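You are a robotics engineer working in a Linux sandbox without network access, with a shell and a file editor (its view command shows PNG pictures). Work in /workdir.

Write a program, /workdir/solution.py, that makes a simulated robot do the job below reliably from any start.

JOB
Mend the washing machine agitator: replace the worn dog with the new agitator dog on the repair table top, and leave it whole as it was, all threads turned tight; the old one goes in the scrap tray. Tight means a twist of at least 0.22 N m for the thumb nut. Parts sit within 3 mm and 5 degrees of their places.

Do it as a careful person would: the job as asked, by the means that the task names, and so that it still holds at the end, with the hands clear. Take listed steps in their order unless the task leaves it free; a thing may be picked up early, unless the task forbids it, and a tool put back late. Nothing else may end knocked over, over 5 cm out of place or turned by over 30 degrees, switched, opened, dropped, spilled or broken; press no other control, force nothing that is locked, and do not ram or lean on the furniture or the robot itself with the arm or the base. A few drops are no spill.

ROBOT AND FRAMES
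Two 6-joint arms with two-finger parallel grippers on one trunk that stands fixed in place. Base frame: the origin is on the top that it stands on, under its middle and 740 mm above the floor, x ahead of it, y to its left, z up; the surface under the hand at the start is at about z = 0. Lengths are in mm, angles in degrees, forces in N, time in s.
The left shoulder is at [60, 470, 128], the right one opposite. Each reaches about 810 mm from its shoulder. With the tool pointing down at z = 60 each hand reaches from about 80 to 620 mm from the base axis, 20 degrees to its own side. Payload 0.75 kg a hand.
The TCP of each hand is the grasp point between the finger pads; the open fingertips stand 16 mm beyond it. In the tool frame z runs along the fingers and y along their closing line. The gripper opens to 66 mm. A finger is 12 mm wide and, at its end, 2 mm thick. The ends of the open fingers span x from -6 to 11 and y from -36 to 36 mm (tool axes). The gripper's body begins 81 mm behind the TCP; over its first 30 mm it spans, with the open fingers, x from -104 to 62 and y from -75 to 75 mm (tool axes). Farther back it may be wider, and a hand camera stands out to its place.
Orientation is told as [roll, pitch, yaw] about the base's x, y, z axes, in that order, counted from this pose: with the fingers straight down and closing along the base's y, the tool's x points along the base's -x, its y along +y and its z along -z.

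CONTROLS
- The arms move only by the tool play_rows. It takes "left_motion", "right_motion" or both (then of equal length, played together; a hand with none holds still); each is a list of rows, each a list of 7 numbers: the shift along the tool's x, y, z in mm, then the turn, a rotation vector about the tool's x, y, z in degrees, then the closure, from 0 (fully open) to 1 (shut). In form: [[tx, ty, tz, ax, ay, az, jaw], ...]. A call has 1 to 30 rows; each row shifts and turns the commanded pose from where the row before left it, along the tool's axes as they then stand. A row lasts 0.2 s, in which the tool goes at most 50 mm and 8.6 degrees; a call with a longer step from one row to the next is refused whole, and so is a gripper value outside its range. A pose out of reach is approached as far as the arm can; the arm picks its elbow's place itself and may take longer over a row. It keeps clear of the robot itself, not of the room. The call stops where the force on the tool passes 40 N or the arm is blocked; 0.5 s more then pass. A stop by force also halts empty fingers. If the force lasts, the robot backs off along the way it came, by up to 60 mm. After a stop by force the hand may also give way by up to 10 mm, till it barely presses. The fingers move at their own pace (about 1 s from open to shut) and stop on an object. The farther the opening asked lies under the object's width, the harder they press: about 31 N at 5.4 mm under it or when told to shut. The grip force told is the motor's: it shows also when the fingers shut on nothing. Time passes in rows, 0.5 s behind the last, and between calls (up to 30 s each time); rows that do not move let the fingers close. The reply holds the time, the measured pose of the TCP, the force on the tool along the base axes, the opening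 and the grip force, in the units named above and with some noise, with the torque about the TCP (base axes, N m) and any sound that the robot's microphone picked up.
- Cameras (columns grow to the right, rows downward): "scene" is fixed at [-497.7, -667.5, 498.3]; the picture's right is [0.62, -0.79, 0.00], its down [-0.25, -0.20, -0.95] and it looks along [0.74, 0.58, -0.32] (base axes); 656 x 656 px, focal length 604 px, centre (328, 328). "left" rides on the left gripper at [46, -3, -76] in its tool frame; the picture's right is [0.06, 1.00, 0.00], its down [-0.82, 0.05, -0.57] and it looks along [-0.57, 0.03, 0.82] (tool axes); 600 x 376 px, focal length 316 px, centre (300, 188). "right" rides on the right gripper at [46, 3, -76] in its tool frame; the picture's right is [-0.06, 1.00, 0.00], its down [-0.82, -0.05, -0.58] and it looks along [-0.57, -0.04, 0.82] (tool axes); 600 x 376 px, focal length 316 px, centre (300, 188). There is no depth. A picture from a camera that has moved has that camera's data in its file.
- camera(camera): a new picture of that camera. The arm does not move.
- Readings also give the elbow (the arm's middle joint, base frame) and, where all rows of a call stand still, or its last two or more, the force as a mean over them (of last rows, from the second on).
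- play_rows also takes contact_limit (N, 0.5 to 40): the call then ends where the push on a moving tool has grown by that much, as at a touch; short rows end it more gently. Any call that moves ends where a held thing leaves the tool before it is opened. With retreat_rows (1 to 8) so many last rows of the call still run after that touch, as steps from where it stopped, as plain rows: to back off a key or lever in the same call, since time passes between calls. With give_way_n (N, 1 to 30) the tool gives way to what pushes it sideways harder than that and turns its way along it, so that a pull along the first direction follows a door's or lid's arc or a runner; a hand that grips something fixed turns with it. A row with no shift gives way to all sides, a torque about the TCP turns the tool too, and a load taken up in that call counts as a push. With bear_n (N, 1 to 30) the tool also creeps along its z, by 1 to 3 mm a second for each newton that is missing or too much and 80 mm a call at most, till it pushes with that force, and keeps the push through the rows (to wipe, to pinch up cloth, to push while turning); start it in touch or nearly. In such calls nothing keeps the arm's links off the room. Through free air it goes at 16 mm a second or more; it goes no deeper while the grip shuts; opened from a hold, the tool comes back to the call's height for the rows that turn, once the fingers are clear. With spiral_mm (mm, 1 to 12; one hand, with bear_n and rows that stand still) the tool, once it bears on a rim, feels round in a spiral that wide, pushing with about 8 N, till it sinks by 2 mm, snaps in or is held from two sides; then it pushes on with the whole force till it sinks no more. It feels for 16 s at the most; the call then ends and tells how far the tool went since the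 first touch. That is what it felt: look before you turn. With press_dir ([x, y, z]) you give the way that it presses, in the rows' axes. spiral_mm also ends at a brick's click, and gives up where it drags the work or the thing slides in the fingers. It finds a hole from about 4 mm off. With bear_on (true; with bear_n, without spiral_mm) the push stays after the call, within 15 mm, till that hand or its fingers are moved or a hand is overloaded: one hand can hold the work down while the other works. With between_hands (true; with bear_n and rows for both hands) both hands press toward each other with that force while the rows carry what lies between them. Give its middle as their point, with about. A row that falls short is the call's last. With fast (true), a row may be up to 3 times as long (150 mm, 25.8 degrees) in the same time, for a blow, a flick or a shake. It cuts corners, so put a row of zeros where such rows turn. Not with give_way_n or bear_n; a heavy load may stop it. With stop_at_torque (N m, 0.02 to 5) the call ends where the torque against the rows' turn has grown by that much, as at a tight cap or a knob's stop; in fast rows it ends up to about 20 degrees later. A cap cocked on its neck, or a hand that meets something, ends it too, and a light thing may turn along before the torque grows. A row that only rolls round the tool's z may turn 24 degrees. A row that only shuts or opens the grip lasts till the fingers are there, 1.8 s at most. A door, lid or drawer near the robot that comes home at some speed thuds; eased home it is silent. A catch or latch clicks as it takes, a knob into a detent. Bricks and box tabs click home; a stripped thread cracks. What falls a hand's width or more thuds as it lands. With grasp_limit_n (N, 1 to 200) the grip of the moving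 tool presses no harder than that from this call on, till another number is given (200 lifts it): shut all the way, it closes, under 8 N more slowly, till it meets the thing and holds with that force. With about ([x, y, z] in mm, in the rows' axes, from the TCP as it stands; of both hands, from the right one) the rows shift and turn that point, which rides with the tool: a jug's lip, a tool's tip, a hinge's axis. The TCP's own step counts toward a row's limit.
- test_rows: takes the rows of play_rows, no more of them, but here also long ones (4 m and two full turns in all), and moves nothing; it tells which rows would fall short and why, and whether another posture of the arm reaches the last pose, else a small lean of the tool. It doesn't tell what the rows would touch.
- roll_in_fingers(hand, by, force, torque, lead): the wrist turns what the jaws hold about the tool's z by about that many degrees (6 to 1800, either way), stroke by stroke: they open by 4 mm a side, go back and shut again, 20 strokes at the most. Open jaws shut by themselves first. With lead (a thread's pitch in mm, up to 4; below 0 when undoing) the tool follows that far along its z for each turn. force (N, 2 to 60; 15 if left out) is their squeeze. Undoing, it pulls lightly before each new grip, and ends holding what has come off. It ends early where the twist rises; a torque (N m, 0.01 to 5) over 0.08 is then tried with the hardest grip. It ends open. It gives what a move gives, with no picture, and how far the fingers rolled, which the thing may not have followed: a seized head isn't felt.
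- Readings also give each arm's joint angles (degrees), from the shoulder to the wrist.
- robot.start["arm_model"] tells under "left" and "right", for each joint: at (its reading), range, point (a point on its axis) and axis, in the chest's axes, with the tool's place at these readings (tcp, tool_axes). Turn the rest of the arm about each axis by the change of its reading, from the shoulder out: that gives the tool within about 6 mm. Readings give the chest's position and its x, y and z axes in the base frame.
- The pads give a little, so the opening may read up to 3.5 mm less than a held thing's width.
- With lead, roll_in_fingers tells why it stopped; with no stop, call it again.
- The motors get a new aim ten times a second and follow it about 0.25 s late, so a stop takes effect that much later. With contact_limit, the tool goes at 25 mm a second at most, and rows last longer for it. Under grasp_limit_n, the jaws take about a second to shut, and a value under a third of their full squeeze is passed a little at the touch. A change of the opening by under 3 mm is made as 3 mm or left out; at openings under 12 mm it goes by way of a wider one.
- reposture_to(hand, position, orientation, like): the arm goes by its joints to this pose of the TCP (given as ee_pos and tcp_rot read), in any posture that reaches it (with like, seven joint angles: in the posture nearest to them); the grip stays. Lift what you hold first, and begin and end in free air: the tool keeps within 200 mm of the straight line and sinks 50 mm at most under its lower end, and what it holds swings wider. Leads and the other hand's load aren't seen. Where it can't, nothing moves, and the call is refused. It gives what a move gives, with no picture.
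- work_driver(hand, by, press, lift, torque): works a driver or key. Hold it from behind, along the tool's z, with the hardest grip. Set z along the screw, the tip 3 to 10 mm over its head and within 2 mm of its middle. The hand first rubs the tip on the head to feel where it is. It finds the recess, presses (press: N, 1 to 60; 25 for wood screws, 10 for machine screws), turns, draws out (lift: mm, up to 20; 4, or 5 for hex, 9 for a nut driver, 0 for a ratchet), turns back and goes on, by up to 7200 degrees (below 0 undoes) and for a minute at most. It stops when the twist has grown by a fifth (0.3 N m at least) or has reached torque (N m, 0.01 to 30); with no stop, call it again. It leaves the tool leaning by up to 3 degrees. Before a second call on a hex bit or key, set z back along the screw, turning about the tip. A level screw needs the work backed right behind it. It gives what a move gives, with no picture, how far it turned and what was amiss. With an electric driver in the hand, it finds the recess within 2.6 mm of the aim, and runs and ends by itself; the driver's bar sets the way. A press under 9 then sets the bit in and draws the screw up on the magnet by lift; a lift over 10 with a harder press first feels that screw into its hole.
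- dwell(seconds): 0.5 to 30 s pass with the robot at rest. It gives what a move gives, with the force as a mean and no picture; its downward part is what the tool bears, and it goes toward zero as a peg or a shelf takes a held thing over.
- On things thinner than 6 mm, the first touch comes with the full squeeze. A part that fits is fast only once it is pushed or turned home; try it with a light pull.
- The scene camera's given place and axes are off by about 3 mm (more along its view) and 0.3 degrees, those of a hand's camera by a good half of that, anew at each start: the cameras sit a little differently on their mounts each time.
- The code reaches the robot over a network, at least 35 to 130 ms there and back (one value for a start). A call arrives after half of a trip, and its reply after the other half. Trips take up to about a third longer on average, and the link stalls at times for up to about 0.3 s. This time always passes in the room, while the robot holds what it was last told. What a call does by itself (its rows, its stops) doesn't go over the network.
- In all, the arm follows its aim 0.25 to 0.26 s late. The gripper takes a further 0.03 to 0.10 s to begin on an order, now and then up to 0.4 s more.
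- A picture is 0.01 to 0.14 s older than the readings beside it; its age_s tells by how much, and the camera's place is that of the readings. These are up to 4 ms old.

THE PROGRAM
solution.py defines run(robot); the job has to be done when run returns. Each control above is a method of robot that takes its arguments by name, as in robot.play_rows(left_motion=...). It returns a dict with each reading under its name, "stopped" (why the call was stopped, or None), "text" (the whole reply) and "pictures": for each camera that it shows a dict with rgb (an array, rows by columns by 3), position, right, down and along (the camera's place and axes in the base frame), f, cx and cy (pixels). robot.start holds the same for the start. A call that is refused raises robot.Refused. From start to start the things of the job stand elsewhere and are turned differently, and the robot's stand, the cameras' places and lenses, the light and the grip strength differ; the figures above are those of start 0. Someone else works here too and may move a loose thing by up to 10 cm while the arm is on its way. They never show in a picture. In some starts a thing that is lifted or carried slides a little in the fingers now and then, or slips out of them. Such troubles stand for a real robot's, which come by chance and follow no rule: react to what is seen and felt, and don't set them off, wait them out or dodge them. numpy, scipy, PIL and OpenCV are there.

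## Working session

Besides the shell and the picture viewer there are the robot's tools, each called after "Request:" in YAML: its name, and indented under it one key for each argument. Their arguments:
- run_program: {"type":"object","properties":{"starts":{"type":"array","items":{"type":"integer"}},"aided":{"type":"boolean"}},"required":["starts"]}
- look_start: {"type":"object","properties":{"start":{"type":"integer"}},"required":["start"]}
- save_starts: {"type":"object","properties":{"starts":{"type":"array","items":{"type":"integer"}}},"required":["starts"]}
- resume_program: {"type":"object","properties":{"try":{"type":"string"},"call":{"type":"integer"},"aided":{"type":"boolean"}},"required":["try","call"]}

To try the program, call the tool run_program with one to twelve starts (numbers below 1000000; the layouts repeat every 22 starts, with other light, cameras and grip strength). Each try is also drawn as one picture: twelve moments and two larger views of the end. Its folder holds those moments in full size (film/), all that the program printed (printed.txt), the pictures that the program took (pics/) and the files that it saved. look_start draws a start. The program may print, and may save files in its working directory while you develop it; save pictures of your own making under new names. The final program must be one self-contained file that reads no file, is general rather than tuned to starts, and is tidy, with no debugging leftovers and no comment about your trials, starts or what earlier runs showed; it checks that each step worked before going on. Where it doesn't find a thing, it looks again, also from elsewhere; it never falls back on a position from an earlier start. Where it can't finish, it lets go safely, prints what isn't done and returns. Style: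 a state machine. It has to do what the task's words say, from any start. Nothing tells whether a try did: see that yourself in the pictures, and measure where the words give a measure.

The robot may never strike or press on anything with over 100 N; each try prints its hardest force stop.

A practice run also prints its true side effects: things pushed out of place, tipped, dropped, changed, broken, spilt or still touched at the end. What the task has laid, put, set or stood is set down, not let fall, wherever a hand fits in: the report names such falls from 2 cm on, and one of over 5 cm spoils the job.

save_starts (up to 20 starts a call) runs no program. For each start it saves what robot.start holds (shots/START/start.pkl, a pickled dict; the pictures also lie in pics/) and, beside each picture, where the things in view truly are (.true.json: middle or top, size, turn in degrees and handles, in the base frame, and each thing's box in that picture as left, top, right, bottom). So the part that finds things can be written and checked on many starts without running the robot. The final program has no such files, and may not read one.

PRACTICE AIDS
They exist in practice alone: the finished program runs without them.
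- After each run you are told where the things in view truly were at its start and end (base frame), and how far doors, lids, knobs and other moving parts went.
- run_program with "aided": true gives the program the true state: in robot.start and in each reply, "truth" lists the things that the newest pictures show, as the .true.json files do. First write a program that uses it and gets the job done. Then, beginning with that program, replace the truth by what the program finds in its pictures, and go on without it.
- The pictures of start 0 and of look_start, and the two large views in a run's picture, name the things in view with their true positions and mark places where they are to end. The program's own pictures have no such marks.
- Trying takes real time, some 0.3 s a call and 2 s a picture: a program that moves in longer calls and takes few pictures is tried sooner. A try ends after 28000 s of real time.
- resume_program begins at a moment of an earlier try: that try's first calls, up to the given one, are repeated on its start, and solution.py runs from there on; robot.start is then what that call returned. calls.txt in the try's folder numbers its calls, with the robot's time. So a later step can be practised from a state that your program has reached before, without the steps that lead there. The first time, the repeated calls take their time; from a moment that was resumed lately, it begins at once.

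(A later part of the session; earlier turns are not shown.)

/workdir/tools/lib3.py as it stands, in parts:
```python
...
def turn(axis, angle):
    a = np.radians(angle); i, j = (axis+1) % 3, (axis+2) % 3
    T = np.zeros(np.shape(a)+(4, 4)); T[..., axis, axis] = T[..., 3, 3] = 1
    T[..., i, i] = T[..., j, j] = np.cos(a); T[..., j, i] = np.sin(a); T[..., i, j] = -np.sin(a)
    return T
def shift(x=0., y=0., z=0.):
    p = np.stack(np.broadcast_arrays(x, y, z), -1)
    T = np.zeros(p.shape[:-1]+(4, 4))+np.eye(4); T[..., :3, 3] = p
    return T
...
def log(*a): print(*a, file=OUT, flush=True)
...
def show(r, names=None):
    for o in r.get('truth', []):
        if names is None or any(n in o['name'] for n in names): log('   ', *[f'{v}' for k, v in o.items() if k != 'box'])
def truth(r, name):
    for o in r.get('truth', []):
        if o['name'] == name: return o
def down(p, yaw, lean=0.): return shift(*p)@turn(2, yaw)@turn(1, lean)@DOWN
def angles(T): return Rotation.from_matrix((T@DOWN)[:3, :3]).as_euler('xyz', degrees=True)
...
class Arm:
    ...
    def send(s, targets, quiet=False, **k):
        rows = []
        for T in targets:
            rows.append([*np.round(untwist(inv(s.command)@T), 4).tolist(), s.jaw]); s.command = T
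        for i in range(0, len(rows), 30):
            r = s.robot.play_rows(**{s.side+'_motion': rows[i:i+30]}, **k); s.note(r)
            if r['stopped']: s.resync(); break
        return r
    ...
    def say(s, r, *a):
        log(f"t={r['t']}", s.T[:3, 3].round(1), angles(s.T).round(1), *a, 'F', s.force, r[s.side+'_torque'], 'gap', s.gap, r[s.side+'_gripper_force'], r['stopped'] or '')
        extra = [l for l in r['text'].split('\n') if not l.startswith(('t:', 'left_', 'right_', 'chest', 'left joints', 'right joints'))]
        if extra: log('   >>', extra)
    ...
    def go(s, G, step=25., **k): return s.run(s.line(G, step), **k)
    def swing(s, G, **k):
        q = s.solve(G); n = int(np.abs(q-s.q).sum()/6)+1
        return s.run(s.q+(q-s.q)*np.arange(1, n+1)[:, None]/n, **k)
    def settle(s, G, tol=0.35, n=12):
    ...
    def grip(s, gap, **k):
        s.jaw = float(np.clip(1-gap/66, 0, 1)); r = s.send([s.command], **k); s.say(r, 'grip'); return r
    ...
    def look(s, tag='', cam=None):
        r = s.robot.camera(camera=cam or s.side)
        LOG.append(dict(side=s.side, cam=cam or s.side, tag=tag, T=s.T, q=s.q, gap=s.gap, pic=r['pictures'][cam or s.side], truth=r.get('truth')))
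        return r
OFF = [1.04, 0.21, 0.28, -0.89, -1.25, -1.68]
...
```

View /workdir/tmp/m.png

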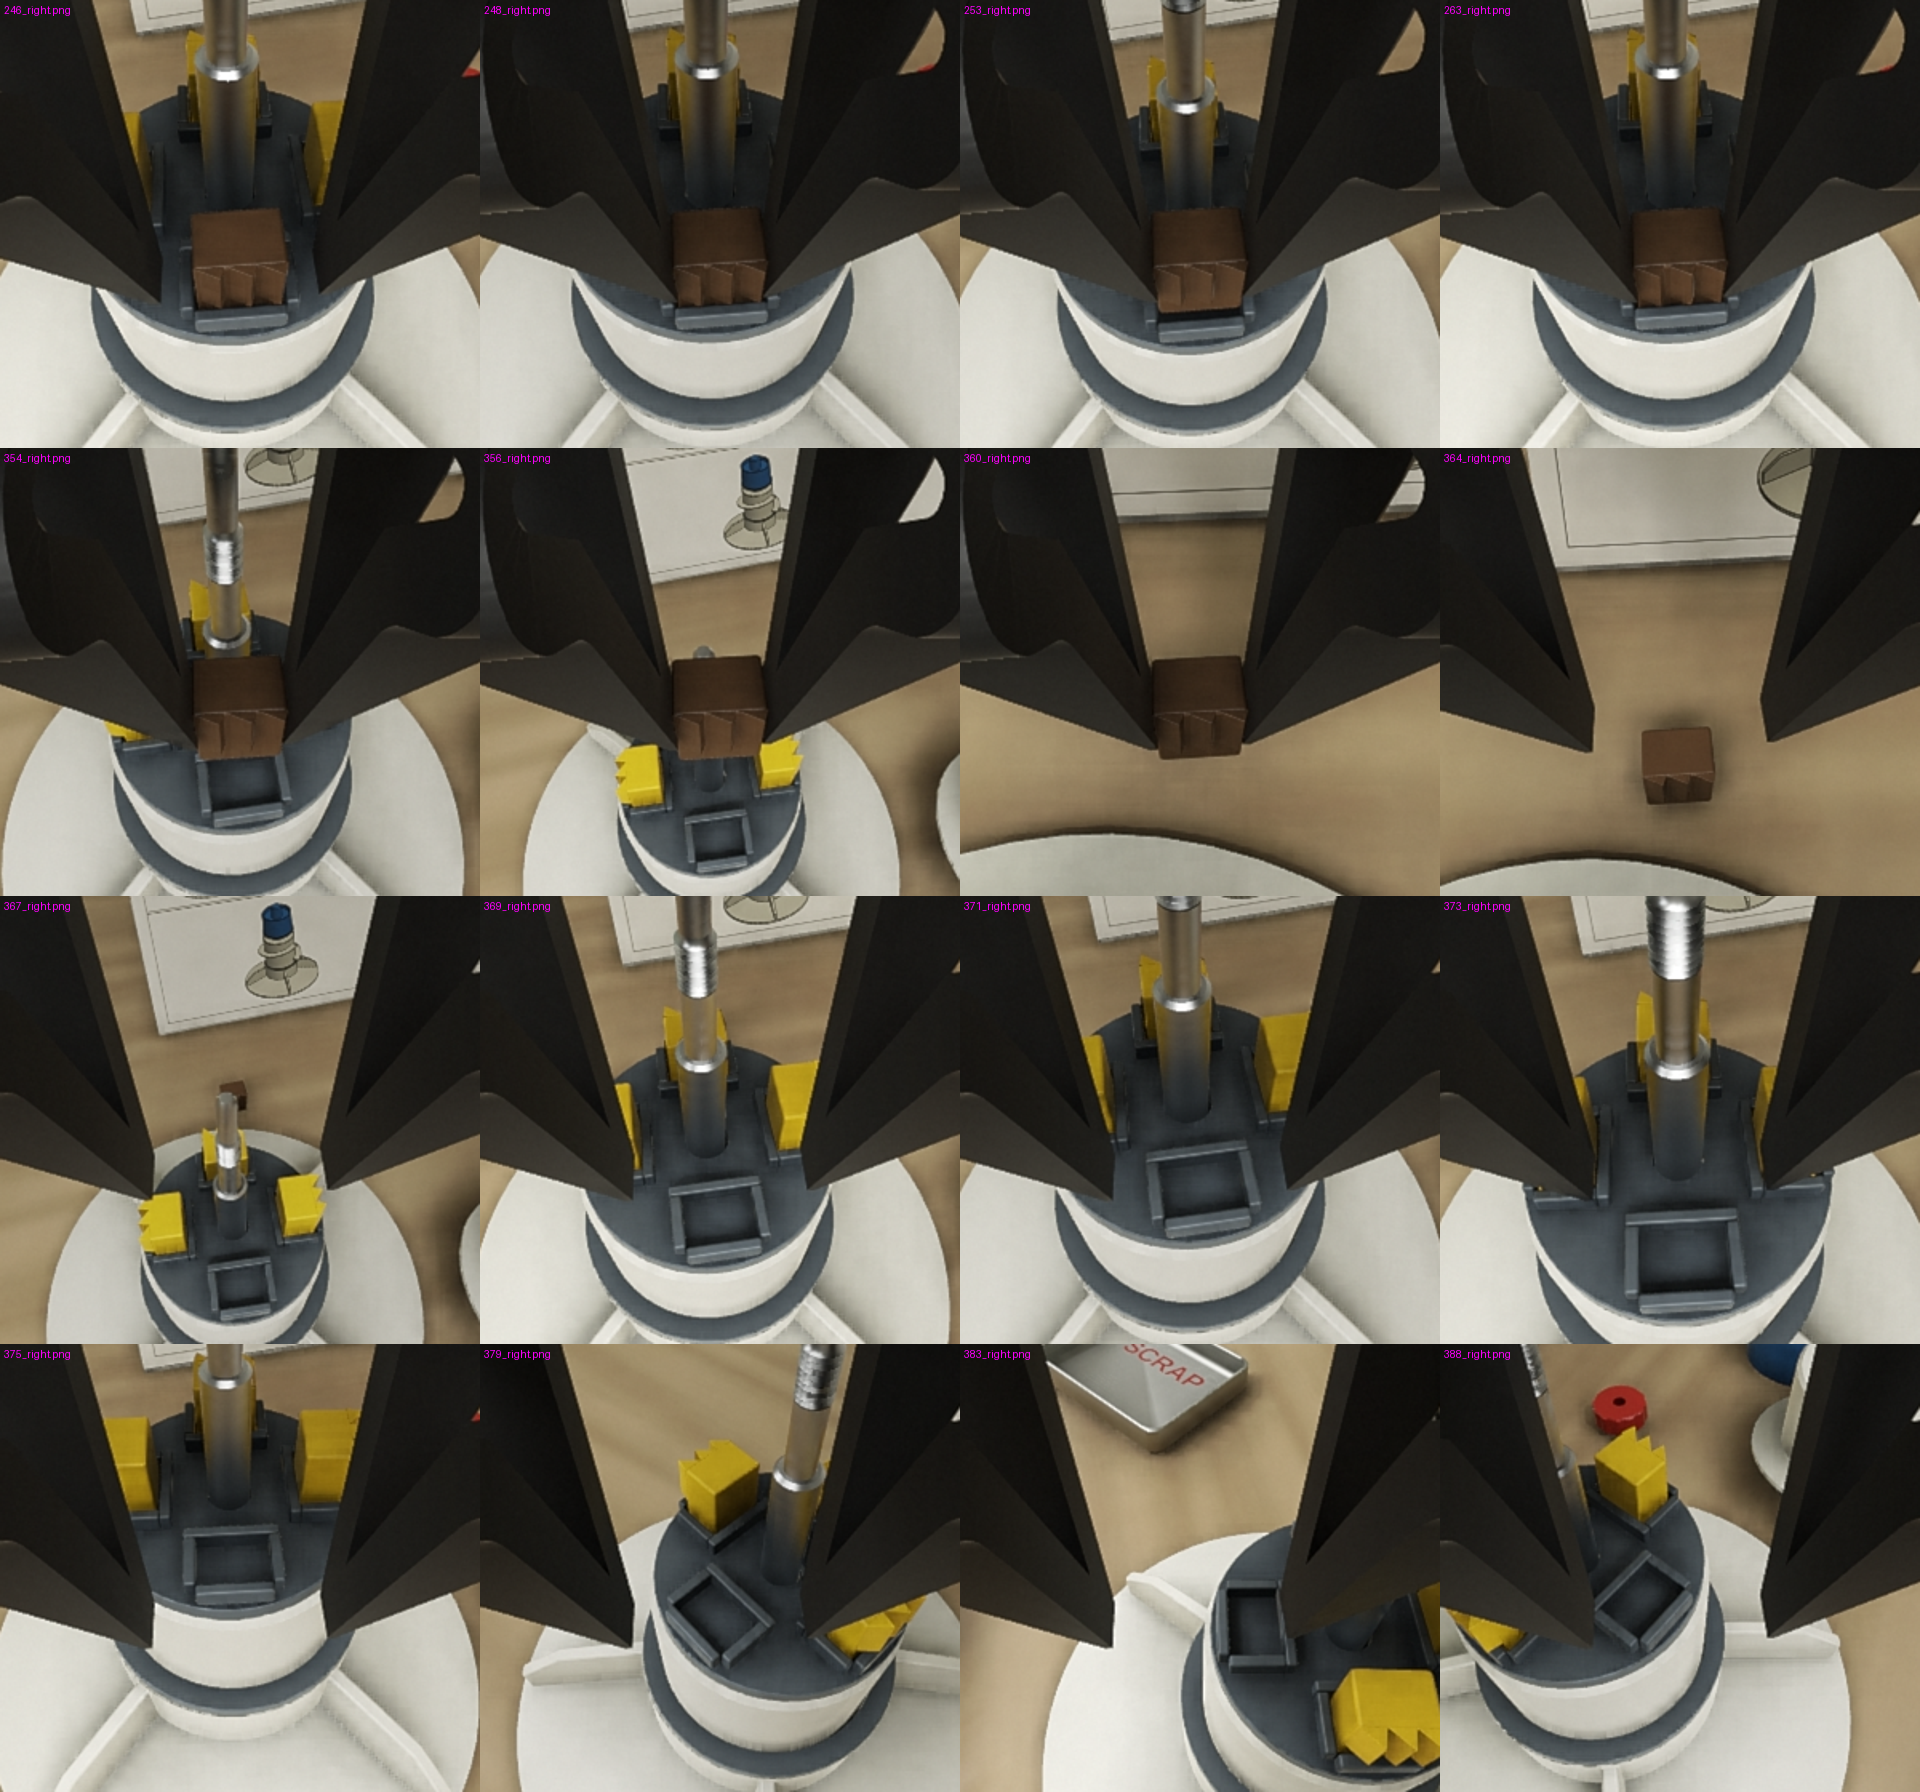

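```bash
cd /workdir && tail -1 runs/017_start0/calls.txt; cat > tools/e13.py <<'E'
def press(h, at, zs, lim=6):
    for z in zs:
        h.go(at(z), 2, relax=False, learn=False)
        if h.force[2] > lim: break
def main(robot):
    h = Arm(robot, 'right', OFF); A = np.array([214, -102.4, 0.])
    at = lambda z, d=(0, 0, 0), y=60: down(A+[0, 0, z]+d, y)
    h.jaw = 0.
    h.go(shift(0, 0, 100)@h.T); h.swing(at(260)); h.swing(down([149, -278, 260], 60))
    h.go(down([149, -278, 130], 60)); h.look('sleeve'); h.go(down([149, -278, 100], 60), 8); h.settle(down([149, -278, 100], 60), 0.8, 3); h.grip(0); h.look('held')
    h.go(down([149, -278, 325], 60)); h.swing(at(325)); h.settle(at(325), 0.8, 3); h.look('held')
    h.go(at(260), 10); h.settle(at(260), 0.6, 3); r = h.look('held'); show(r, ['sleeve', 'base'])
    for d in [(0, 3.5, 0), (-2.5, 0, 0), (0, 0, 0)]:
        log('offset', d)
        h.go(at(238, d), 10); h.settle(at(238, d), 0.6, 4)
        press(h, lambda z: at(z, d), [232, 226, 220, 214, 210, 206, 202, 190, 175, 165, 161, 158]); r = h.look('held'); show(r, ['sleeve', 'base'])
        if h.T[2, 3] < 165: break
    h.grip(66); h.go(at(235)); r = h.look('sleeve on'); show(r, ['sleeve', 'base']); A[:2] = truth(r, 'agitator base')['centre'][:2]
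    h.go(at(260)); P = lambda z: down([319, -483, z], 20)
    h.swing(P(260)); h.jaw = 1-52/66; h.go(P(55)); h.look('retainer'); h.go(P(24), 8); h.settle(P(24), 0.8, 3); h.grip(0); h.look('held')
    h.go(P(260)); h.swing(at(260)); h.settle(at(260), 0.8, 3); h.look('held')
    h.go(at(237), 8); h.settle(at(237), 0.5, 5); r = h.look('held'); show(r, ['ret', 'base'])
    press(h, at, [233, 229, 220, 212, 208, 204, 195, 185, 181, 178]); r = h.look('held'); show(r, ['ret', 'base'])
    h.grip(52); h.go(at(235)); r = h.look('ret on'); show(r, ['ret', 'base']); A[:2] = truth(r, 'agitator base')['centre'][:2]
    h.go(at(260)); P = lambda z: down([301, -262, z], 40)
    h.swing(P(260)); h.jaw = 1-46/66; h.go(P(50)); h.look('nut'); h.go(P(20), 8); h.settle(P(20), 0.6, 4); h.grip(0); h.look('held')
    h.go(P(260)); h.swing(at(260)); h.look('held')
    h.go(at(233), 8); h.settle(at(233), 0.5, 5); r = h.look('held'); show(r, ['nut', 'base'])
    press(h, at, [229, 225, 215, 208, 205, 203, 201]); r = h.look('held'); show(r, ['nut', 'base'])
E
cat tools/lib3.py tools/e13.py > solution.py
```

```text
351 737.0 s play_rows
```

Request:
resume_program:
  try: "017_start0"
  call: 351
  aided: true

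```text
start 0: the program ran to its end; ended at 864 s after 80 calls; force stops 0; side effects: ag nut is still touched; picture: runs/018_start0/film.png
truly, at the start (base frame, mm): agitator base middle [199.0, -99.0, 105.0], turned -104.0 degrees; thrust ring middle [199.0, -99.0, 57.0], turned -104.0 degrees; agitator dog middle [39.0, -170.0, 11.0], turned 13.0 degrees; auger sleeve middle [199.0, -99.0, 108.0], turned -104.0 degrees; retainer plate middle [199.0, -99.0, 166.0], turned -104.0 degrees; softener cup middle [199.0, -99.0, 198.0], turned -104.0 degrees; scrap top [191.0, 164.0, 4.0], turned -56.0 degrees; leaflet middle [507.0, -301.0, 133.0], turned -91.0 degrees; washer parts box middle [530.0, 420.0, 40.0], turned -78.0 degrees
truly, at the end (base frame, mm): agitator base middle [214.0, -102.0, 105.0], turned -102.0 degrees; thrust ring middle [214.0, -103.0, 58.0], turned -102.0 degrees; dog carrier middle [214.0, -103.0, 113.0], turned -103.0 degrees; agitator dog middle [208.0, -129.0, 123.0], turned -105.0 degrees; agitator dog middle [241.0, -109.0, 123.0], turned -14.0 degrees; agitator dog middle [221.0, -75.0, 123.0], turned 77.0 degrees; agitator dog middle [39.0, -170.0, 11.0], turned 13.0 degrees; auger sleeve middle [62.0, -254.0, 48.0], turned -102.0 degrees; retainer plate middle [214.0, -103.0, 165.0], turned -111.0 degrees; thumb nut middle [215.0, -102.0, 198.0], turned -119.0 degrees; softener cup middle [215.0, -390.0, 37.0], turned -133.0 degrees; worn dog middle [331.0, -132.0, 11.0], turned 179.0 degrees; scrap top [191.0, 164.0, 4.0], turned -56.0 degrees; scrap tray middle [191.0, 164.0, 11.0], turned -56.0 degrees; leaflet middle [507.0, -301.0, 133.0], turned -91.0 degrees; washer parts box middle [530.0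, 420.0, 40.0], turned -78.0 degrees
```

```bash
cd /workdir && cut -c1-175 runs/018_start0/out.txt | sed 's/dq \[[^]]*\]//; s/\] \[[^]]*\] gap.*/]/' | head -130
```

```text
t=739.0 [176.8 -95.3 340. ] [ -0.1  -0.1 -60. ] err [-0.5  -1.84 -0.04]  F [-2.1 -5.3 -5.8]
t=746.8 [ 213.8 -103.1  260.3] [ 0.1 -0.1 59.8] err [-0.17 -0.7   0.26]  F [0.1 0.4 0.5]
t=750.6 [ 148.7 -277.9  259.4] [-0.2  0.2 59.9] err [-0.33  0.11 -0.58]  F [ 2.   1.4 -1.2]
t=753.0 [ 147.6 -278.   131.3] [ 0.1 -0.1 60.3] err [-1.41  0.02  1.29]  F [-2.  -2.4 -0.8]
t=755.1 [ 149.3 -278.3  100.8] [ 0.2 -0.1 59.4] err [ 0.27 -0.28  0.75]  F [-0.5 -1.7  0.9]
t=755.1 [ 149.3 -278.3  100.8] [ 0.2 -0.1 59.4] settled 0 [ 0.27 -0.28  0.75  0.16  0.13 -0.62] F [-0.5 -1.7  0.9]
t=756.8 [ 149.4 -277.9  100.3] [-0.  -0.1 59.6] grip F [-1.  -0.9  0.1]
t=759.9 [ 148.  -278.2  324.1] [-0.1  0.1 60.1] err [-1.04 -0.24 -0.89]  F [-1.9 -1.3 -3.5]
t=764.1 [ 214.4 -101.9  323.8] [-0.1  0.  60.1] err [ 0.44  0.54 -1.25]  F [ 0.4  0.7 -0.2]
t=766.9 [ 214.1 -102.1  324.7] [-0.1 -0.1 60.1] settled 2 [ 0.15  0.35 -0.34  0.03 -0.12  0.06] F [3.  4.  2.8]
t=769.6 [ 213.6 -102.3  259.6] [-0.   0.1 59.9] err [-0.39  0.1  -0.35]  F [ 0.3 -2.1 -1.6]
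t=769.6 [ 213.6 -102.3  259.6] [-0.   0.1 59.9] settled 0 [-0.39  0.1  -0.35 -0.11  0.01 -0.13] F [ 0.3 -2.1 -1.6]
    agitator base [214.0, -102.0, 105.0] [220.0, 220.0, 210.0] -102.0 0 [0.0, 210.0]
    auger sleeve [62.0, -254.0, 48.0] [124.0, 124.0, 96.0] -102.0 0 [0.0, 96.0]
offset (0, 3.5, 0)
t=771.5 [213.1 -99.5 239. ] [-0.1 -0.  60.1] err [-0.89 -0.56  1.03]  F [-1.4 -4.  -2.7]
t=774.3 [214.3 -99.  237.8] [-0.3  0.1 60. ] settled 2 [ 0.3  -0.05 -0.17 -0.22 -0.16  0.04] F [-0.1 -1.1 -1.7]
t=775.6 [214.4 -97.7 233. ] [-0.2 -0.1 60.1] err [0.36 1.21 1.03]  F [2.4 6.2 2.2]
t=777.0 [214.3 -98.5 226. ] [-0.1 -0.3 60.1] err [0.26 0.45 0.04]  F [1.4 7.  2.7]
t=778.4 [214.4 -98.8 224.4] [ 0.  -0.9 60. ] err [0.36 0.14 4.38]  F [ 1.9  2.2 12.4]
    agitator base [214.0, -102.0, 105.0] [220.0, 220.0, 210.0] -102.0 0 [0.0, 210.0]
    auger sleeve [62.0, -254.0, 48.0] [124.0, 124.0, 96.0] -102.0 0 [0.0, 96.0]
offset (-2.5, 0, 0)
t=780.2 [ 211.9 -102.5  237.7] [ 0.  -0.2 59.9] err [ 0.36 -0.1  -0.35]  F [-0.1 -2.  -1.4]
t=780.2 [ 211.9 -102.5  237.7] [ 0.  -0.2 59.9] settled 0 [ 0.36 -0.1  -0.35  0.2  -0.07 -0.05] F [-0.1 -2.  -1.4]
t=781.4 [ 211.  -102.2  231.7] [ 0.  -0.1 60.1] err [-0.47  0.24 -0.26]  F [0.9 0.6 2.4]
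t=782.6 [ 211.9 -102.3  227.1] [ 0.1 -0.1 60.1] err [0.42 0.11 1.14]  F [1.2 2.6 2. ]
t=784.0 [ 211.9 -101.4  224.3] [ 0.1 -0.7 60. ] err [0.4  0.99 4.27]  F [2.2 4.5 7.8]
    agitator base [214.0, -102.0, 105.0] [220.0, 220.0, 210.0] -102.0 0 [0.0, 210.0]
    auger sleeve [62.0, -254.0, 48.0] [124.0, 124.0, 96.0] -102.0 0 [0.0, 96.0]
offset (0, 0, 0)
t=785.7 [ 213.6 -102.3  238.3] [ 0.   0.1 60. ] err [-0.44  0.12  0.33]  F [-0.3 -0.5 -0.3]
t=785.7 [ 213.6 -102.3  238.3] [ 0.   0.1 60. ] settled 0 [-0.44  0.12  0.33 -0.06  0.09  0.04] F [-0.3 -0.5 -0.3]
t=787.1 [ 214.3 -101.9  232.3] [-0.1  0.  60.1] err [0.34 0.48 0.34]  F [2.9 6.  2.3]
t=788.5 [ 214.  -101.7  225.6] [-0.1 -0.2 59.9] err [ 0.02  0.72 -0.35]  F [2.8 7.  3.2]
t=789.7 [ 214.2 -101.4  224.2] [ 0.  -0.6 59.9] err [0.21 1.02 4.17]  F [0.5 2.8 8.4]
    agitator base [214.0, -102.0, 105.0] [220.0, 220.0, 210.0] -102.0 0 [0.0, 210.0]
    auger sleeve [62.0, -254.0, 48.0] [124.0, 124.0, 96.0] -102.0 0 [0.0, 96.0]
t=791.9 [ 214.2 -101.7  224.3] [ 0.  -0.5 59.9] grip F [-1.  -1.  -0.9]
t=793.3 [ 215.  -100.8  234.1] [-0.2 -0.1 60. ] err [ 1.03  1.61 -0.86]  F [2.1 3.3 1. ]
    agitator base [214.0, -102.0, 105.0] [220.0, 220.0, 210.0] -102.0 0 [0.0, 210.0]
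    auger sleeve [62.0, -254.0, 48.0] [124.0, 124.0, 96.0] -102.0 0 [0.0, 96.0]
t=795.0 [ 213.3 -102.9  259.2] [ 0.  -0.1 60. ] err [-0.68 -0.91 -0.84]  F [ 1.2  1.5 -0.3]
t=801.6 [ 317.6 -483.8  260.2] [ 0.1  0.2 20.1] err [-1.38 -0.76  0.24]  F [ 0.5 -1.   0.4]
t=804.6 [ 319.5 -482.4   54.3] [ 0.1 -0.1 20. ] err [ 0.47  0.55 -0.67]  F [ 1.  -1.4 -0.2]
t=806.7 [ 318.1 -484.1   24.1] [ 0.1  0.  19.7] err [-0.86 -1.14  0.15]  F [-1.  -0.1 -0.8]
t=808.1 [ 318.8 -483.3   23.9] [ 0.2 -0.2 19.5] settled 1 [-0.17 -0.33 -0.05  0.26 -0.11 -0.48] F [-0.6  0.2  0.1]
t=809.9 [ 318.9 -482.9   24.1] [ 0.4 -0.3 19.3] grip F [-1.8  0.3  0.1]
t=813.2 [ 318.8 -482.2  259.3] [ 0.3 -0.1 20.4] err [-0.2   0.78 -0.67]  F [1.3 1.  0.6]
t=819.8 [ 211.5 -101.4  261.3] [-0.3  0.1 60.3] err [-2.52  0.61  1.26]  F [-0.8 -1.3 -2. ]
t=822.6 [ 213.9 -102.   260.4] [-0.3  0.  60. ] settled 2 [-0.09  0.02  0.36 -0.18 -0.3  -0.02] F [-0.6  0.4 -0.9]
t=824.5 [ 215.5 -103.9  236.2] [-0.1  0.  60. ] err [ 1.5  -1.89 -0.76]  F [-0.7 -1.7 -2.8]
t=827.3 [ 213.6 -101.7  237.5] [ 0.2  0.2 60. ] settled 2 [-0.35  0.31  0.52 -0.1   0.23  0.04] F [ 0.8 -1.9 -1.7]
    agitator base [214.0, -102.0, 105.0] [220.0, 220.0, 210.0] -102.0 0 [0.0, 210.0]
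    retainer plate [216.0, -100.0, 223.0] [90.0, 90.0, 20.0] -99.0 1 [213.0, 234.0]
t=828.6 [ 214.9 -101.9  234.4] [-0.1 -0.5 59.8] err [0.85 0.1  1.37]  F [2.9 6.5 4.1]
t=829.9 [ 214.8 -101.5  234.3] [-0.1 -0.7 59.8] err [0.85 0.51 5.28]  F [ 1.1 -0.9 11.8]
    agitator base [214.0, -102.0, 105.0] [220.0, 220.0, 210.0] -102.0 0 [0.0, 210.0]
    retainer plate [218.0, -100.0, 220.0] [90.0, 90.0, 20.0] -99.0 0 [210.0, 230.0]
t=831.4 [ 214.8 -101.9  234.4] [-0.1 -0.6 59.8] grip F [-0.2 -1.1 -0.4]
t=832.8 [ 214.4 -101.7  235.4] [ 0.  -0.4 59.9] err [0.35 0.31 0.36]  F [2.  4.  2.2]
    agitator base [214.0, -102.0, 105.0] [220.0, 220.0, 210.0] -102.0 0 [0.0, 210.0]
    retainer plate [214.0, -103.0, 165.0] [90.0, 90.0, 20.0] -111.0 2 [154.0, 177.0]
t=834.3 [ 213.5 -103.7  259.9] [-0.1 -0.1 60. ] err [-0.46 -1.7  -0.14]  F [-1.3 -2.7 -2.8]
t=837.9 [ 301.2 -262.1  260.7] [ 0.1 -0.1 40.2] err [ 0.15 -0.06  0.73]  F [2.3 1.7 1.1]
t=840.9 [ 301.1 -260.2   50.6] [ 0.1 -0.3 39.9] err [0.13 1.82 0.61]  F [-0.9 -2.2 -0.4]
t=843.0 [ 302.6 -262.9   20. ] [-0.3  0.  39.7] err [ 1.57 -0.95  0.01]  F [ 0.8 -0.7  0.2]
t=845.8 [ 300.7 -261.6   20.2] [ 0.4  0.1 40.2] settled 2 [-0.35  0.37  0.18  0.22  0.3   0.19] F [ 0.3  1.3 -0.8]
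t=846.8 [ 300.4 -261.8   20.4] [ 0.4  0.2 40.2] grip F [-0.5  0.   0.1]
t=850.1 [ 301.4 -263.3  259.1] [-0.4  0.  39.8] err [ 0.37 -1.27 -0.94]  F [-0.5 -0.5 -2.5]
t=853.8 [ 212.  -101.6  260. ] [-0.   0.1 60.1] err [-2.01  0.4   0.05]  F [-2.7 -3.8 -2.9]
t=855.9 [ 215.6 -100.1  233.7] [ 0.  -0.2 60.2] err [1.62 1.91 0.74]  F [1.8 5.2 2.9]
t=857.3 [ 213.7 -102.1  233.5] [ 0.3  0.5 60.1] settled 1 [-0.25 -0.13  0.49 -0.3   0.47  0.14] F [0.6 2.8 0.7]
    agitator base [214.0, -102.0, 105.0] [220.0, 220.0, 210.0] -102.0 0 [0.0, 210.0]
    thumb nut [216.0, -102.0, 222.0] [34.0, 34.0, 18.0] -119.0 0 [213.0, 231.0]
t=858.6 [ 213.7 -102.9  229.1] [-0.1  0.2 59.8] err [-0.25 -0.86  0.13]  F [3.6 6.  2.3]
t=859.8 [ 212.5 -102.2  224.4] [ 0.3  0.2 60. ] err [-1.48 -0.21 -0.59]  F [2.1 4.2 1.8]
t=861.4 [ 212.6 -102.   215.1] [ 0.2  0.2 60. ] err [-1.42  0.01  0.11]  F [-1.9 -1.2  0.6]
t=862.8 [ 212.6 -101.9  208.8] [ 0.1  0.1 60.2] err [-1.44  0.07  0.82]  F [-0.2  4.   4.9]
t=864.0 [ 212.4 -101.9  208.5] [ 0.2 -0.1 59.9] err [-1.64  0.06  3.53]  F [-1.6  1.1 10.5]
    agitator base [214.0, -102.0, 105.0] [220.0, 220.0, 210.0] -102.0 0 [0.0, 210.0]
    thumb nut [215.0, -102.0, 198.0] [34.0, 34.0, 18.0] -119.0 0 [189.0, 207.0]
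```

```bash
cd /workdir && tail -1 runs/018_start0/calls.txt; cat > tools/e14.py <<'E'
def spin(h, by, dz=0., step=20, **k):
    n = int(np.ceil(abs(by)/step)); r = h.send([h.command@shift(z=dz*i/n)@turn(2, by*i/n) for i in range(1, n+1)], **k); h.say(r, 'spin', round(h.q[5], 1)); return r
def main(robot):
    h = Arm(robot, 'right', OFF); A = np.array([214.3, -102.2, 0.])
    h.grip(46); r = h.look(); show(r, ['nut', 'ret', 'base'])
    z = truth(r, 'thumb nut')['foot_top_z'][0]+20
    for i in range(9):
        spin(h, -150-h.q[5]); G = down([*A[:2], z], angles(h.T)[2]); h.go(G); h.settle(G, 0.6, 3)
        h.grip(0); h.go(shift(0, 0, -1.2)@h.T, relax=False, learn=False)
        r = spin(h, 300, 1.0, 12, stop_at_torque=0.15); st = r['stopped']
        r = h.look(); show(r, ['nut', 'ret', 'base']); z = truth(r, 'thumb nut')['foot_top_z'][0]+20
        if st: break
        h.grip(46)
    for i in range(10):
        spin(h, 1.)
    r = h.look(); show(r, ['nut', 'ret', 'base'])
E
cat tools/lib3.py tools/e14.py > solution.py
```

```text
431 864.1 s camera
```

Request:
resume_program:
  try: "018_start0"
  call: 431
  aided: true

```text
start 0: the program ran to its end; ended at 1005 s after 80 calls; force stops 0; side effects: ag nut is still touched; picture: runs/019_start0/film.png
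truly, at the start (base frame, mm): agitator base middle [199.0, -99.0, 105.0], turned -104.0 degrees; thrust ring middle [199.0, -99.0, 57.0], turned -104.0 degrees; agitator dog middle [39.0, -170.0, 11.0], turned 13.0 degrees; auger sleeve middle [199.0, -99.0, 108.0], turned -104.0 degrees; retainer plate middle [199.0, -99.0, 166.0], turned -104.0 degrees; softener cup middle [199.0, -99.0, 198.0], turned -104.0 degrees; scrap top [191.0, 164.0, 4.0], turned -56.0 degrees; leaflet middle [507.0, -301.0, 133.0], turned -91.0 degrees; washer parts box middle [530.0, 420.0, 40.0], turned -78.0 degrees
truly, at the end (base frame, mm): agitator base middle [216.0, -105.0, 105.0], turned -104.0 degrees; thrust ring middle [216.0, -106.0, 58.0], turned -104.0 degrees; dog carrier middle [216.0, -106.0, 113.0], turned -105.0 degrees; agitator dog middle [209.0, -132.0, 123.0], turned -107.0 degrees; agitator dog middle [243.0, -113.0, 123.0], turned -15.0 degrees; agitator dog middle [224.0, -79.0, 123.0], turned 75.0 degrees; agitator dog middle [39.0, -170.0, 11.0], turned 13.0 degrees; auger sleeve middle [62.0, -254.0, 48.0], turned -102.0 degrees; retainer plate middle [216.0, -105.0, 165.0], turned -117.0 degrees; thumb nut middle [216.0, -105.0, 184.0], turned 113.0 degrees; softener cup middle [215.0, -390.0, 37.0], turned -133.0 degrees; worn dog middle [331.0, -132.0, 11.0], turned 179.0 degrees; scrap top [191.0, 164.0, 4.0], turned -56.0 degrees; scrap tray middle [191.0, 164.0, 11.0], turned -56.0 degrees; leaflet middle [507.0, -301.0, 133.0], turned -91.0 degrees; washer parts box middle [530.0, 420.0, 40.0], turned -78.0 degrees
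```

```bash
cd /workdir && cut -c1-185 runs/019_start0/out.txt | grep -v 'err\|settled' | sed 's/\[[0-9]*\.0, [0-9]*\.0, [0-9]*\.0\] -/ -/' | head -130
```

```text
t=866.0 [ 211.6 -103.1  208.7] [ 0.2  0.3 59.9] grip F [-1.4 -2.5 -1. ] [0.05, 0.05, -0.01] gap 45.8 0.1 
    agitator base [214.0, -102.0, 105.0]  -102.0 0 [0.0, 210.0]
    retainer plate [214.0, -103.0, 165.0]  -111.0 2 [154.0, 177.0]
    thumb nut [214.0, -102.0, 192.0]  -115.0 0 [183.0, 201.0]
t=868.3 [ 214.3 -102.8  204.5] [   0.3   -0.  -142. ] spin -149.0 F [-0.5 -0.3  1. ] [-0.04, 0.06, -0.08] gap 45.8 0.0 
t=875.1 [ 213.5 -102.2  200.4] [  -0.3   -0.7 -142.3] grip F [0.8 3.3 3.4] [-0.1, 0.06, 0.02] gap 32.9 30.5 
t=882.3 [ 213.2 -102.4  199.7] [ -0.8   0.2 -82. ] spin 150.6 F [-1.   0.4  2. ] [0.08, -0.29, 0.1] gap 32.9 31.0 
    agitator base [214.0, -104.0, 105.0]  -102.0 0 [0.0, 210.0]
    retainer plate [214.0, -105.0, 165.0]  -111.0 1 [154.0, 177.0]
    thumb nut [215.0, -104.0, 191.0]  -54.0 0 [182.0, 200.0]
t=883.9 [ 212.9 -103.5  199.4] [ -0.8  -0.2 -82.3] grip F [-0.9 -3.3  0.6] [0.09, 0.03, 0.08] gap 45.8 0.1 
t=887.7 [ 212.9 -103.5  198.9] [  -0.3   -0.8 -142.3] spin -149.0 F [-0.8  1.   0.6] [-0.06, 0.01, -0.05] gap 45.8 0.1 
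t=892.9 [ 214.1 -102.2  201.5] [  -0.4   -0.2 -142.7] grip F [ 2.   1.5 -0.1] [-0.11, 0.01, -0.04] gap 32.9 30.4 
t=899.7 [ 213.  -101.   200.5] [ -0.1   0.6 -81.9] spin 150.9 F [1.2 3.8 1.3] [0.06, -0.29, 0.08] gap 32.9 30.3 
    agitator base [215.0, -103.0, 105.0]  -102.0 0 [0.0, 210.0]
    retainer plate [214.0, -104.0, 165.0]  -111.0 1 [154.0, 177.0]
    thumb nut [215.0, -103.0, 190.0] [34.0, 34.0, 18.0] 7.0 0 [181.0, 199.0]
t=900.8 [ 212.2 -101.9  200.4] [ -0.3   0.4 -82.1] grip F [-0.3  0.5  0. ] [0.0, -0.05, 0.1] gap 46.0 0.1 
t=904.6 [ 213.3 -102.   200.1] [  -0.5   -0.1 -142.2] spin -149.1 F [0.8 4.3 1.4] [-0.05, -0.05, -0.05] gap 46.0 0.0 
t=908.6 [ 214.2 -102.1  201.5] [  -0.1   -0.1 -142.3] grip F [0.4 3.4 1.2] [-0.06, 0.12, -0.02] gap 32.9 31.3 
t=915.6 [ 213.1 -102.4  200.4] [ -0.1   0.2 -81.6] spin 150.6 F [2.9 4.5 6. ] [-0.19, 0.04, 0.1] gap 32.9 31.2 
    agitator base [215.0, -105.0, 105.0]  -102.0 0 [0.0, 210.0]
    retainer plate [215.0, -105.0, 165.0]  -111.0 1 [154.0, 177.0]
    thumb nut [215.0, -105.0, 189.0] [34.0, 34.0, 18.0] 67.0 0 [180.0, 198.0]
t=917.1 [ 212.9 -102.8  200.4] [ -0.1   0.  -81.8] grip F [-1.2 -1.5 -0.7] [0.05, 0.01, 0.05] gap 45.8 0.0 
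t=920.9 [ 213.2 -103.2  200. ] [  -0.    -0.1 -141.9] spin -149.1 F [-0.3 -0.8 -1. ] [0.04, 0.01, -0.07] gap 45.8 0.1 
t=923.3 [ 214.8 -101.9  199.2] [   0.2   -0.1 -141.8] grip F [0.9 3.2 1.4] [-0.04, 0.12, 0.13] gap 32.9 31.3 
t=930.5 [ 213.  -101.9  198.4] [  0.  -0. -81.] spin 150.2 F [-0.8  0.4 -0.3] [0.01, 0.11, 0.11] gap 32.9 30.9 
    agitator base [215.0, -105.0, 105.0]  -103.0 0 [0.0, 210.0]
    retainer plate [215.0, -106.0, 165.0]  -112.0 1 [154.0, 176.0]
    thumb nut [215.0, -105.0, 188.0] [34.0, 34.0, 18.0] 128.0 0 [179.0, 197.0]
t=931.6 [ 213.1 -101.9  198.3] [  0.    0.  -81.6] grip F [0.8 3.3 1.6] [-0.07, 0.05, 0.06] gap 45.8 0.1 
t=935.5 [ 213.8 -103.9  196.6] [   0.4   -0.3 -141.8] spin -149.2 F [-1.1 -0.9 -1.5] [0.05, 0.03, -0.08] gap 45.8 0.0 
t=940.7 [ 214.5 -102.7  199.5] [   0.2    0.1 -141.6] grip F [ 0.1  1.  -0.2] [-0.05, -0.04, 0.06] gap 32.9 31.7 
t=947.1 [ 214.1 -101.9  198.8] [  0.3   0.2 -81. ] spin 150.1 F [1.8 5.1 2.4] [-0.18, 0.2, 0.11] gap 32.9 30.7 
    agitator base [216.0, -105.0, 105.0]  -103.0 0 [0.0, 210.0]
    retainer plate [216.0, -105.0, 165.0]  -112.0 1 [155.0, 176.0]
    thumb nut [216.0, -105.0, 187.0]  -172.0 0 [178.0, 196.0]
t=948.6 [ 214.  -102.2  198.7] [  0.1   0.1 -81.4] grip F [-0.2 -1.1 -0.8] [0.08, 0.0, 0.05] gap 46.0 0.1 
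t=952.4 [ 214.7 -103.6  198.7] [   0.4    0.2 -142.2] spin -148.7 F [-1.5 -1.9 -1.4] [0.06, -0.01, -0.04] gap 46.0 0.1 
t=957.7 [ 215.2 -102.2  198. ] [  -0.1   -0.  -142.5] grip F [2.1 5.  3.1] [-0.28, -0.03, 0.01] gap 32.9 31.2 
t=964.6 [ 213.9 -102.2  197.2] [  0.    0.2 -82. ] spin 151.0 F [0.  3.  2.6] [-0.11, -0.07, 0.07] gap 32.7 31.1 
    agitator base [216.0, -105.0, 105.0]  -104.0 0 [0.0, 210.0]
    retainer plate [216.0, -105.0, 165.0]  -113.0 1 [155.0, 176.0]
    thumb nut [216.0, -105.0, 186.0]  -110.0 0 [177.0, 195.0]
t=965.7 [ 213.9 -102.3  197.1] [  0.    0.2 -82.2] grip F [0.4 1.4 0.9] [0.1, 0.04, 0.04] gap 45.8 0.0 
t=969.5 [ 214.5 -103.1  197.2] [  -0.1   -0.  -142.4] spin -148.8 F [-0.8  0.6 -0.4] [-0.02, 0.03, -0.06] gap 45.8 0.1 
t=973.5 [ 215.7 -102.5  197.9] [   0.4   -0.3 -142.5] grip F [-0.2  0.3  0. ] [-0.34, -0.28, -0.09] gap 32.5 30.7 
t=980.9 [ 214.1 -101.8  196.9] [ -0.2  -0.1 -82.1] spin 151.1 F [-1.  -0.1  0.1] [0.1, 0.26, 0.12] gap 32.5 31.0 
    agitator base [216.0, -105.0, 105.0]  -104.0 0 [0.0, 210.0]
    retainer plate [216.0, -105.0, 165.0]  -113.0 1 [155.0, 176.0]
    thumb nut [216.0, -105.0, 185.0]  -48.0 0 [176.0, 194.0]
t=982.0 [ 215.1 -102.7  196.7] [  0.1  -0.4 -82.5] grip F [-0.1 -1.  -0.2] [0.07, 0.05, 0.05] gap 46.4 0.0 
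t=985.8 [ 214.7 -102.9  196.5] [   0.4   -0.3 -142. ] spin -149.0 F [-1.3 -0.3 -0.1] [-0.08, 0.01, -0.07] gap 46.4 0.0 
t=989.6 [ 214.3 -103.5  196.4] [   0.4   -0.4 -142.3] grip F [0.5 0.1 0.4] [-0.11, -0.18, 0.0] gap 32.7 31.0 
t=996.2 [ 213.7 -103.9  196.1] [-0.4  0.4 23.6] spin 45.3 F [-0.5 -1.9 -0.4] [0.26, -0.05, -0.24] gap 32.7 30.4 stopped in row 17 (right hand): the torque grew by the amount asked; the 
   >> ['stopped in row 17 (right hand): the torque grew by the amount asked; the commanded pose is now the measured one']
    agitator base [216.0, -105.0, 105.0]  -104.0 0 [0.0, 210.0]
    retainer plate [216.0, -105.0, 165.0]  -114.0 0 [155.0, 175.0]
    thumb nut [216.0, -105.0, 184.0] [34.0, 34.0, 18.0] 119.0 0 [175.0, 193.0]
t=997.1 [ 213.7 -103.9  196.1] [-0.4  0.4 23.9] spin 45.0 F [ 0.6 -0.5 -0.7] [0.12, 0.04, 0.0] gap 32.7 30.4 
t=997.9 [ 213.7 -103.9  196.1] [-0.4  0.4 23.4] spin 45.5 F [-0.6 -0.9 -1.1] [0.21, 0.03, 0.28] gap 32.7 31.1 
t=998.7 [ 213.7 -103.9  196.1] [-0.4  0.4 22.3] spin 46.6 F [ 0.4 -1.7  0.3] [0.22, 0.08, 0.26] gap 32.7 31.1 
t=999.5 [ 213.7 -103.9  196. ] [-0.4  0.4 21.3] spin 47.6 F [ 0.9 -1.7  0.7] [0.32, 0.07, 0.23] gap 32.7 31.2 
t=1000.4 [ 213.7 -103.9  196.1] [-0.4  0.4 20.2] spin 48.7 F [ 0.4 -2.3  0.3] [0.31, 0.07, 0.24] gap 32.7 30.6 
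t=1001.1 [ 213.7 -103.9  196.1] [-0.5  0.4 19.4] spin 49.5 F [ 0.  -0.8 -0.2] [0.29, 0.15, 0.28] gap 32.7 31.2 
t=1002.0 [ 213.5 -103.9  196.1] [-0.5  0.4 18.2] spin 50.8 F [-2.1 -3.   0.7] [0.02, -0.1, 0.17] gap 32.5 31.0 
t=1002.8 [ 213.4 -103.9  196.1] [-0.4  0.4 17.4] spin 51.6 F [-1.1 -3.6 -0.3] [0.04, -0.08, 0.29] gap 32.5 30.9 
t=1003.6 [ 213.4 -103.9  196.1] [-0.5  0.4 16.3] spin 52.7 F [-2.1 -4.1  0.3] [0.07, -0.09, 0.22] gap 32.5 31.0 
t=1004.4 [ 213.2 -103.9  196.1] [-0.5  0.4 15.4] spin 53.6 F [-1.4 -2.8 -0.3] [0.01, -0.08, 0.21] gap 32.3 31.2 
    agitator base [216.0, -105.0, 105.0]  -104.0 0 [0.0, 210.0]
    retainer plate [216.0, -105.0, 165.0]  -117.0 0 [155.0, 175.0]
    thumb nut [216.0, -105.0, 184.0] [34.0, 34.0, 18.0] 113.0 0 [175.0, 193.0]
```

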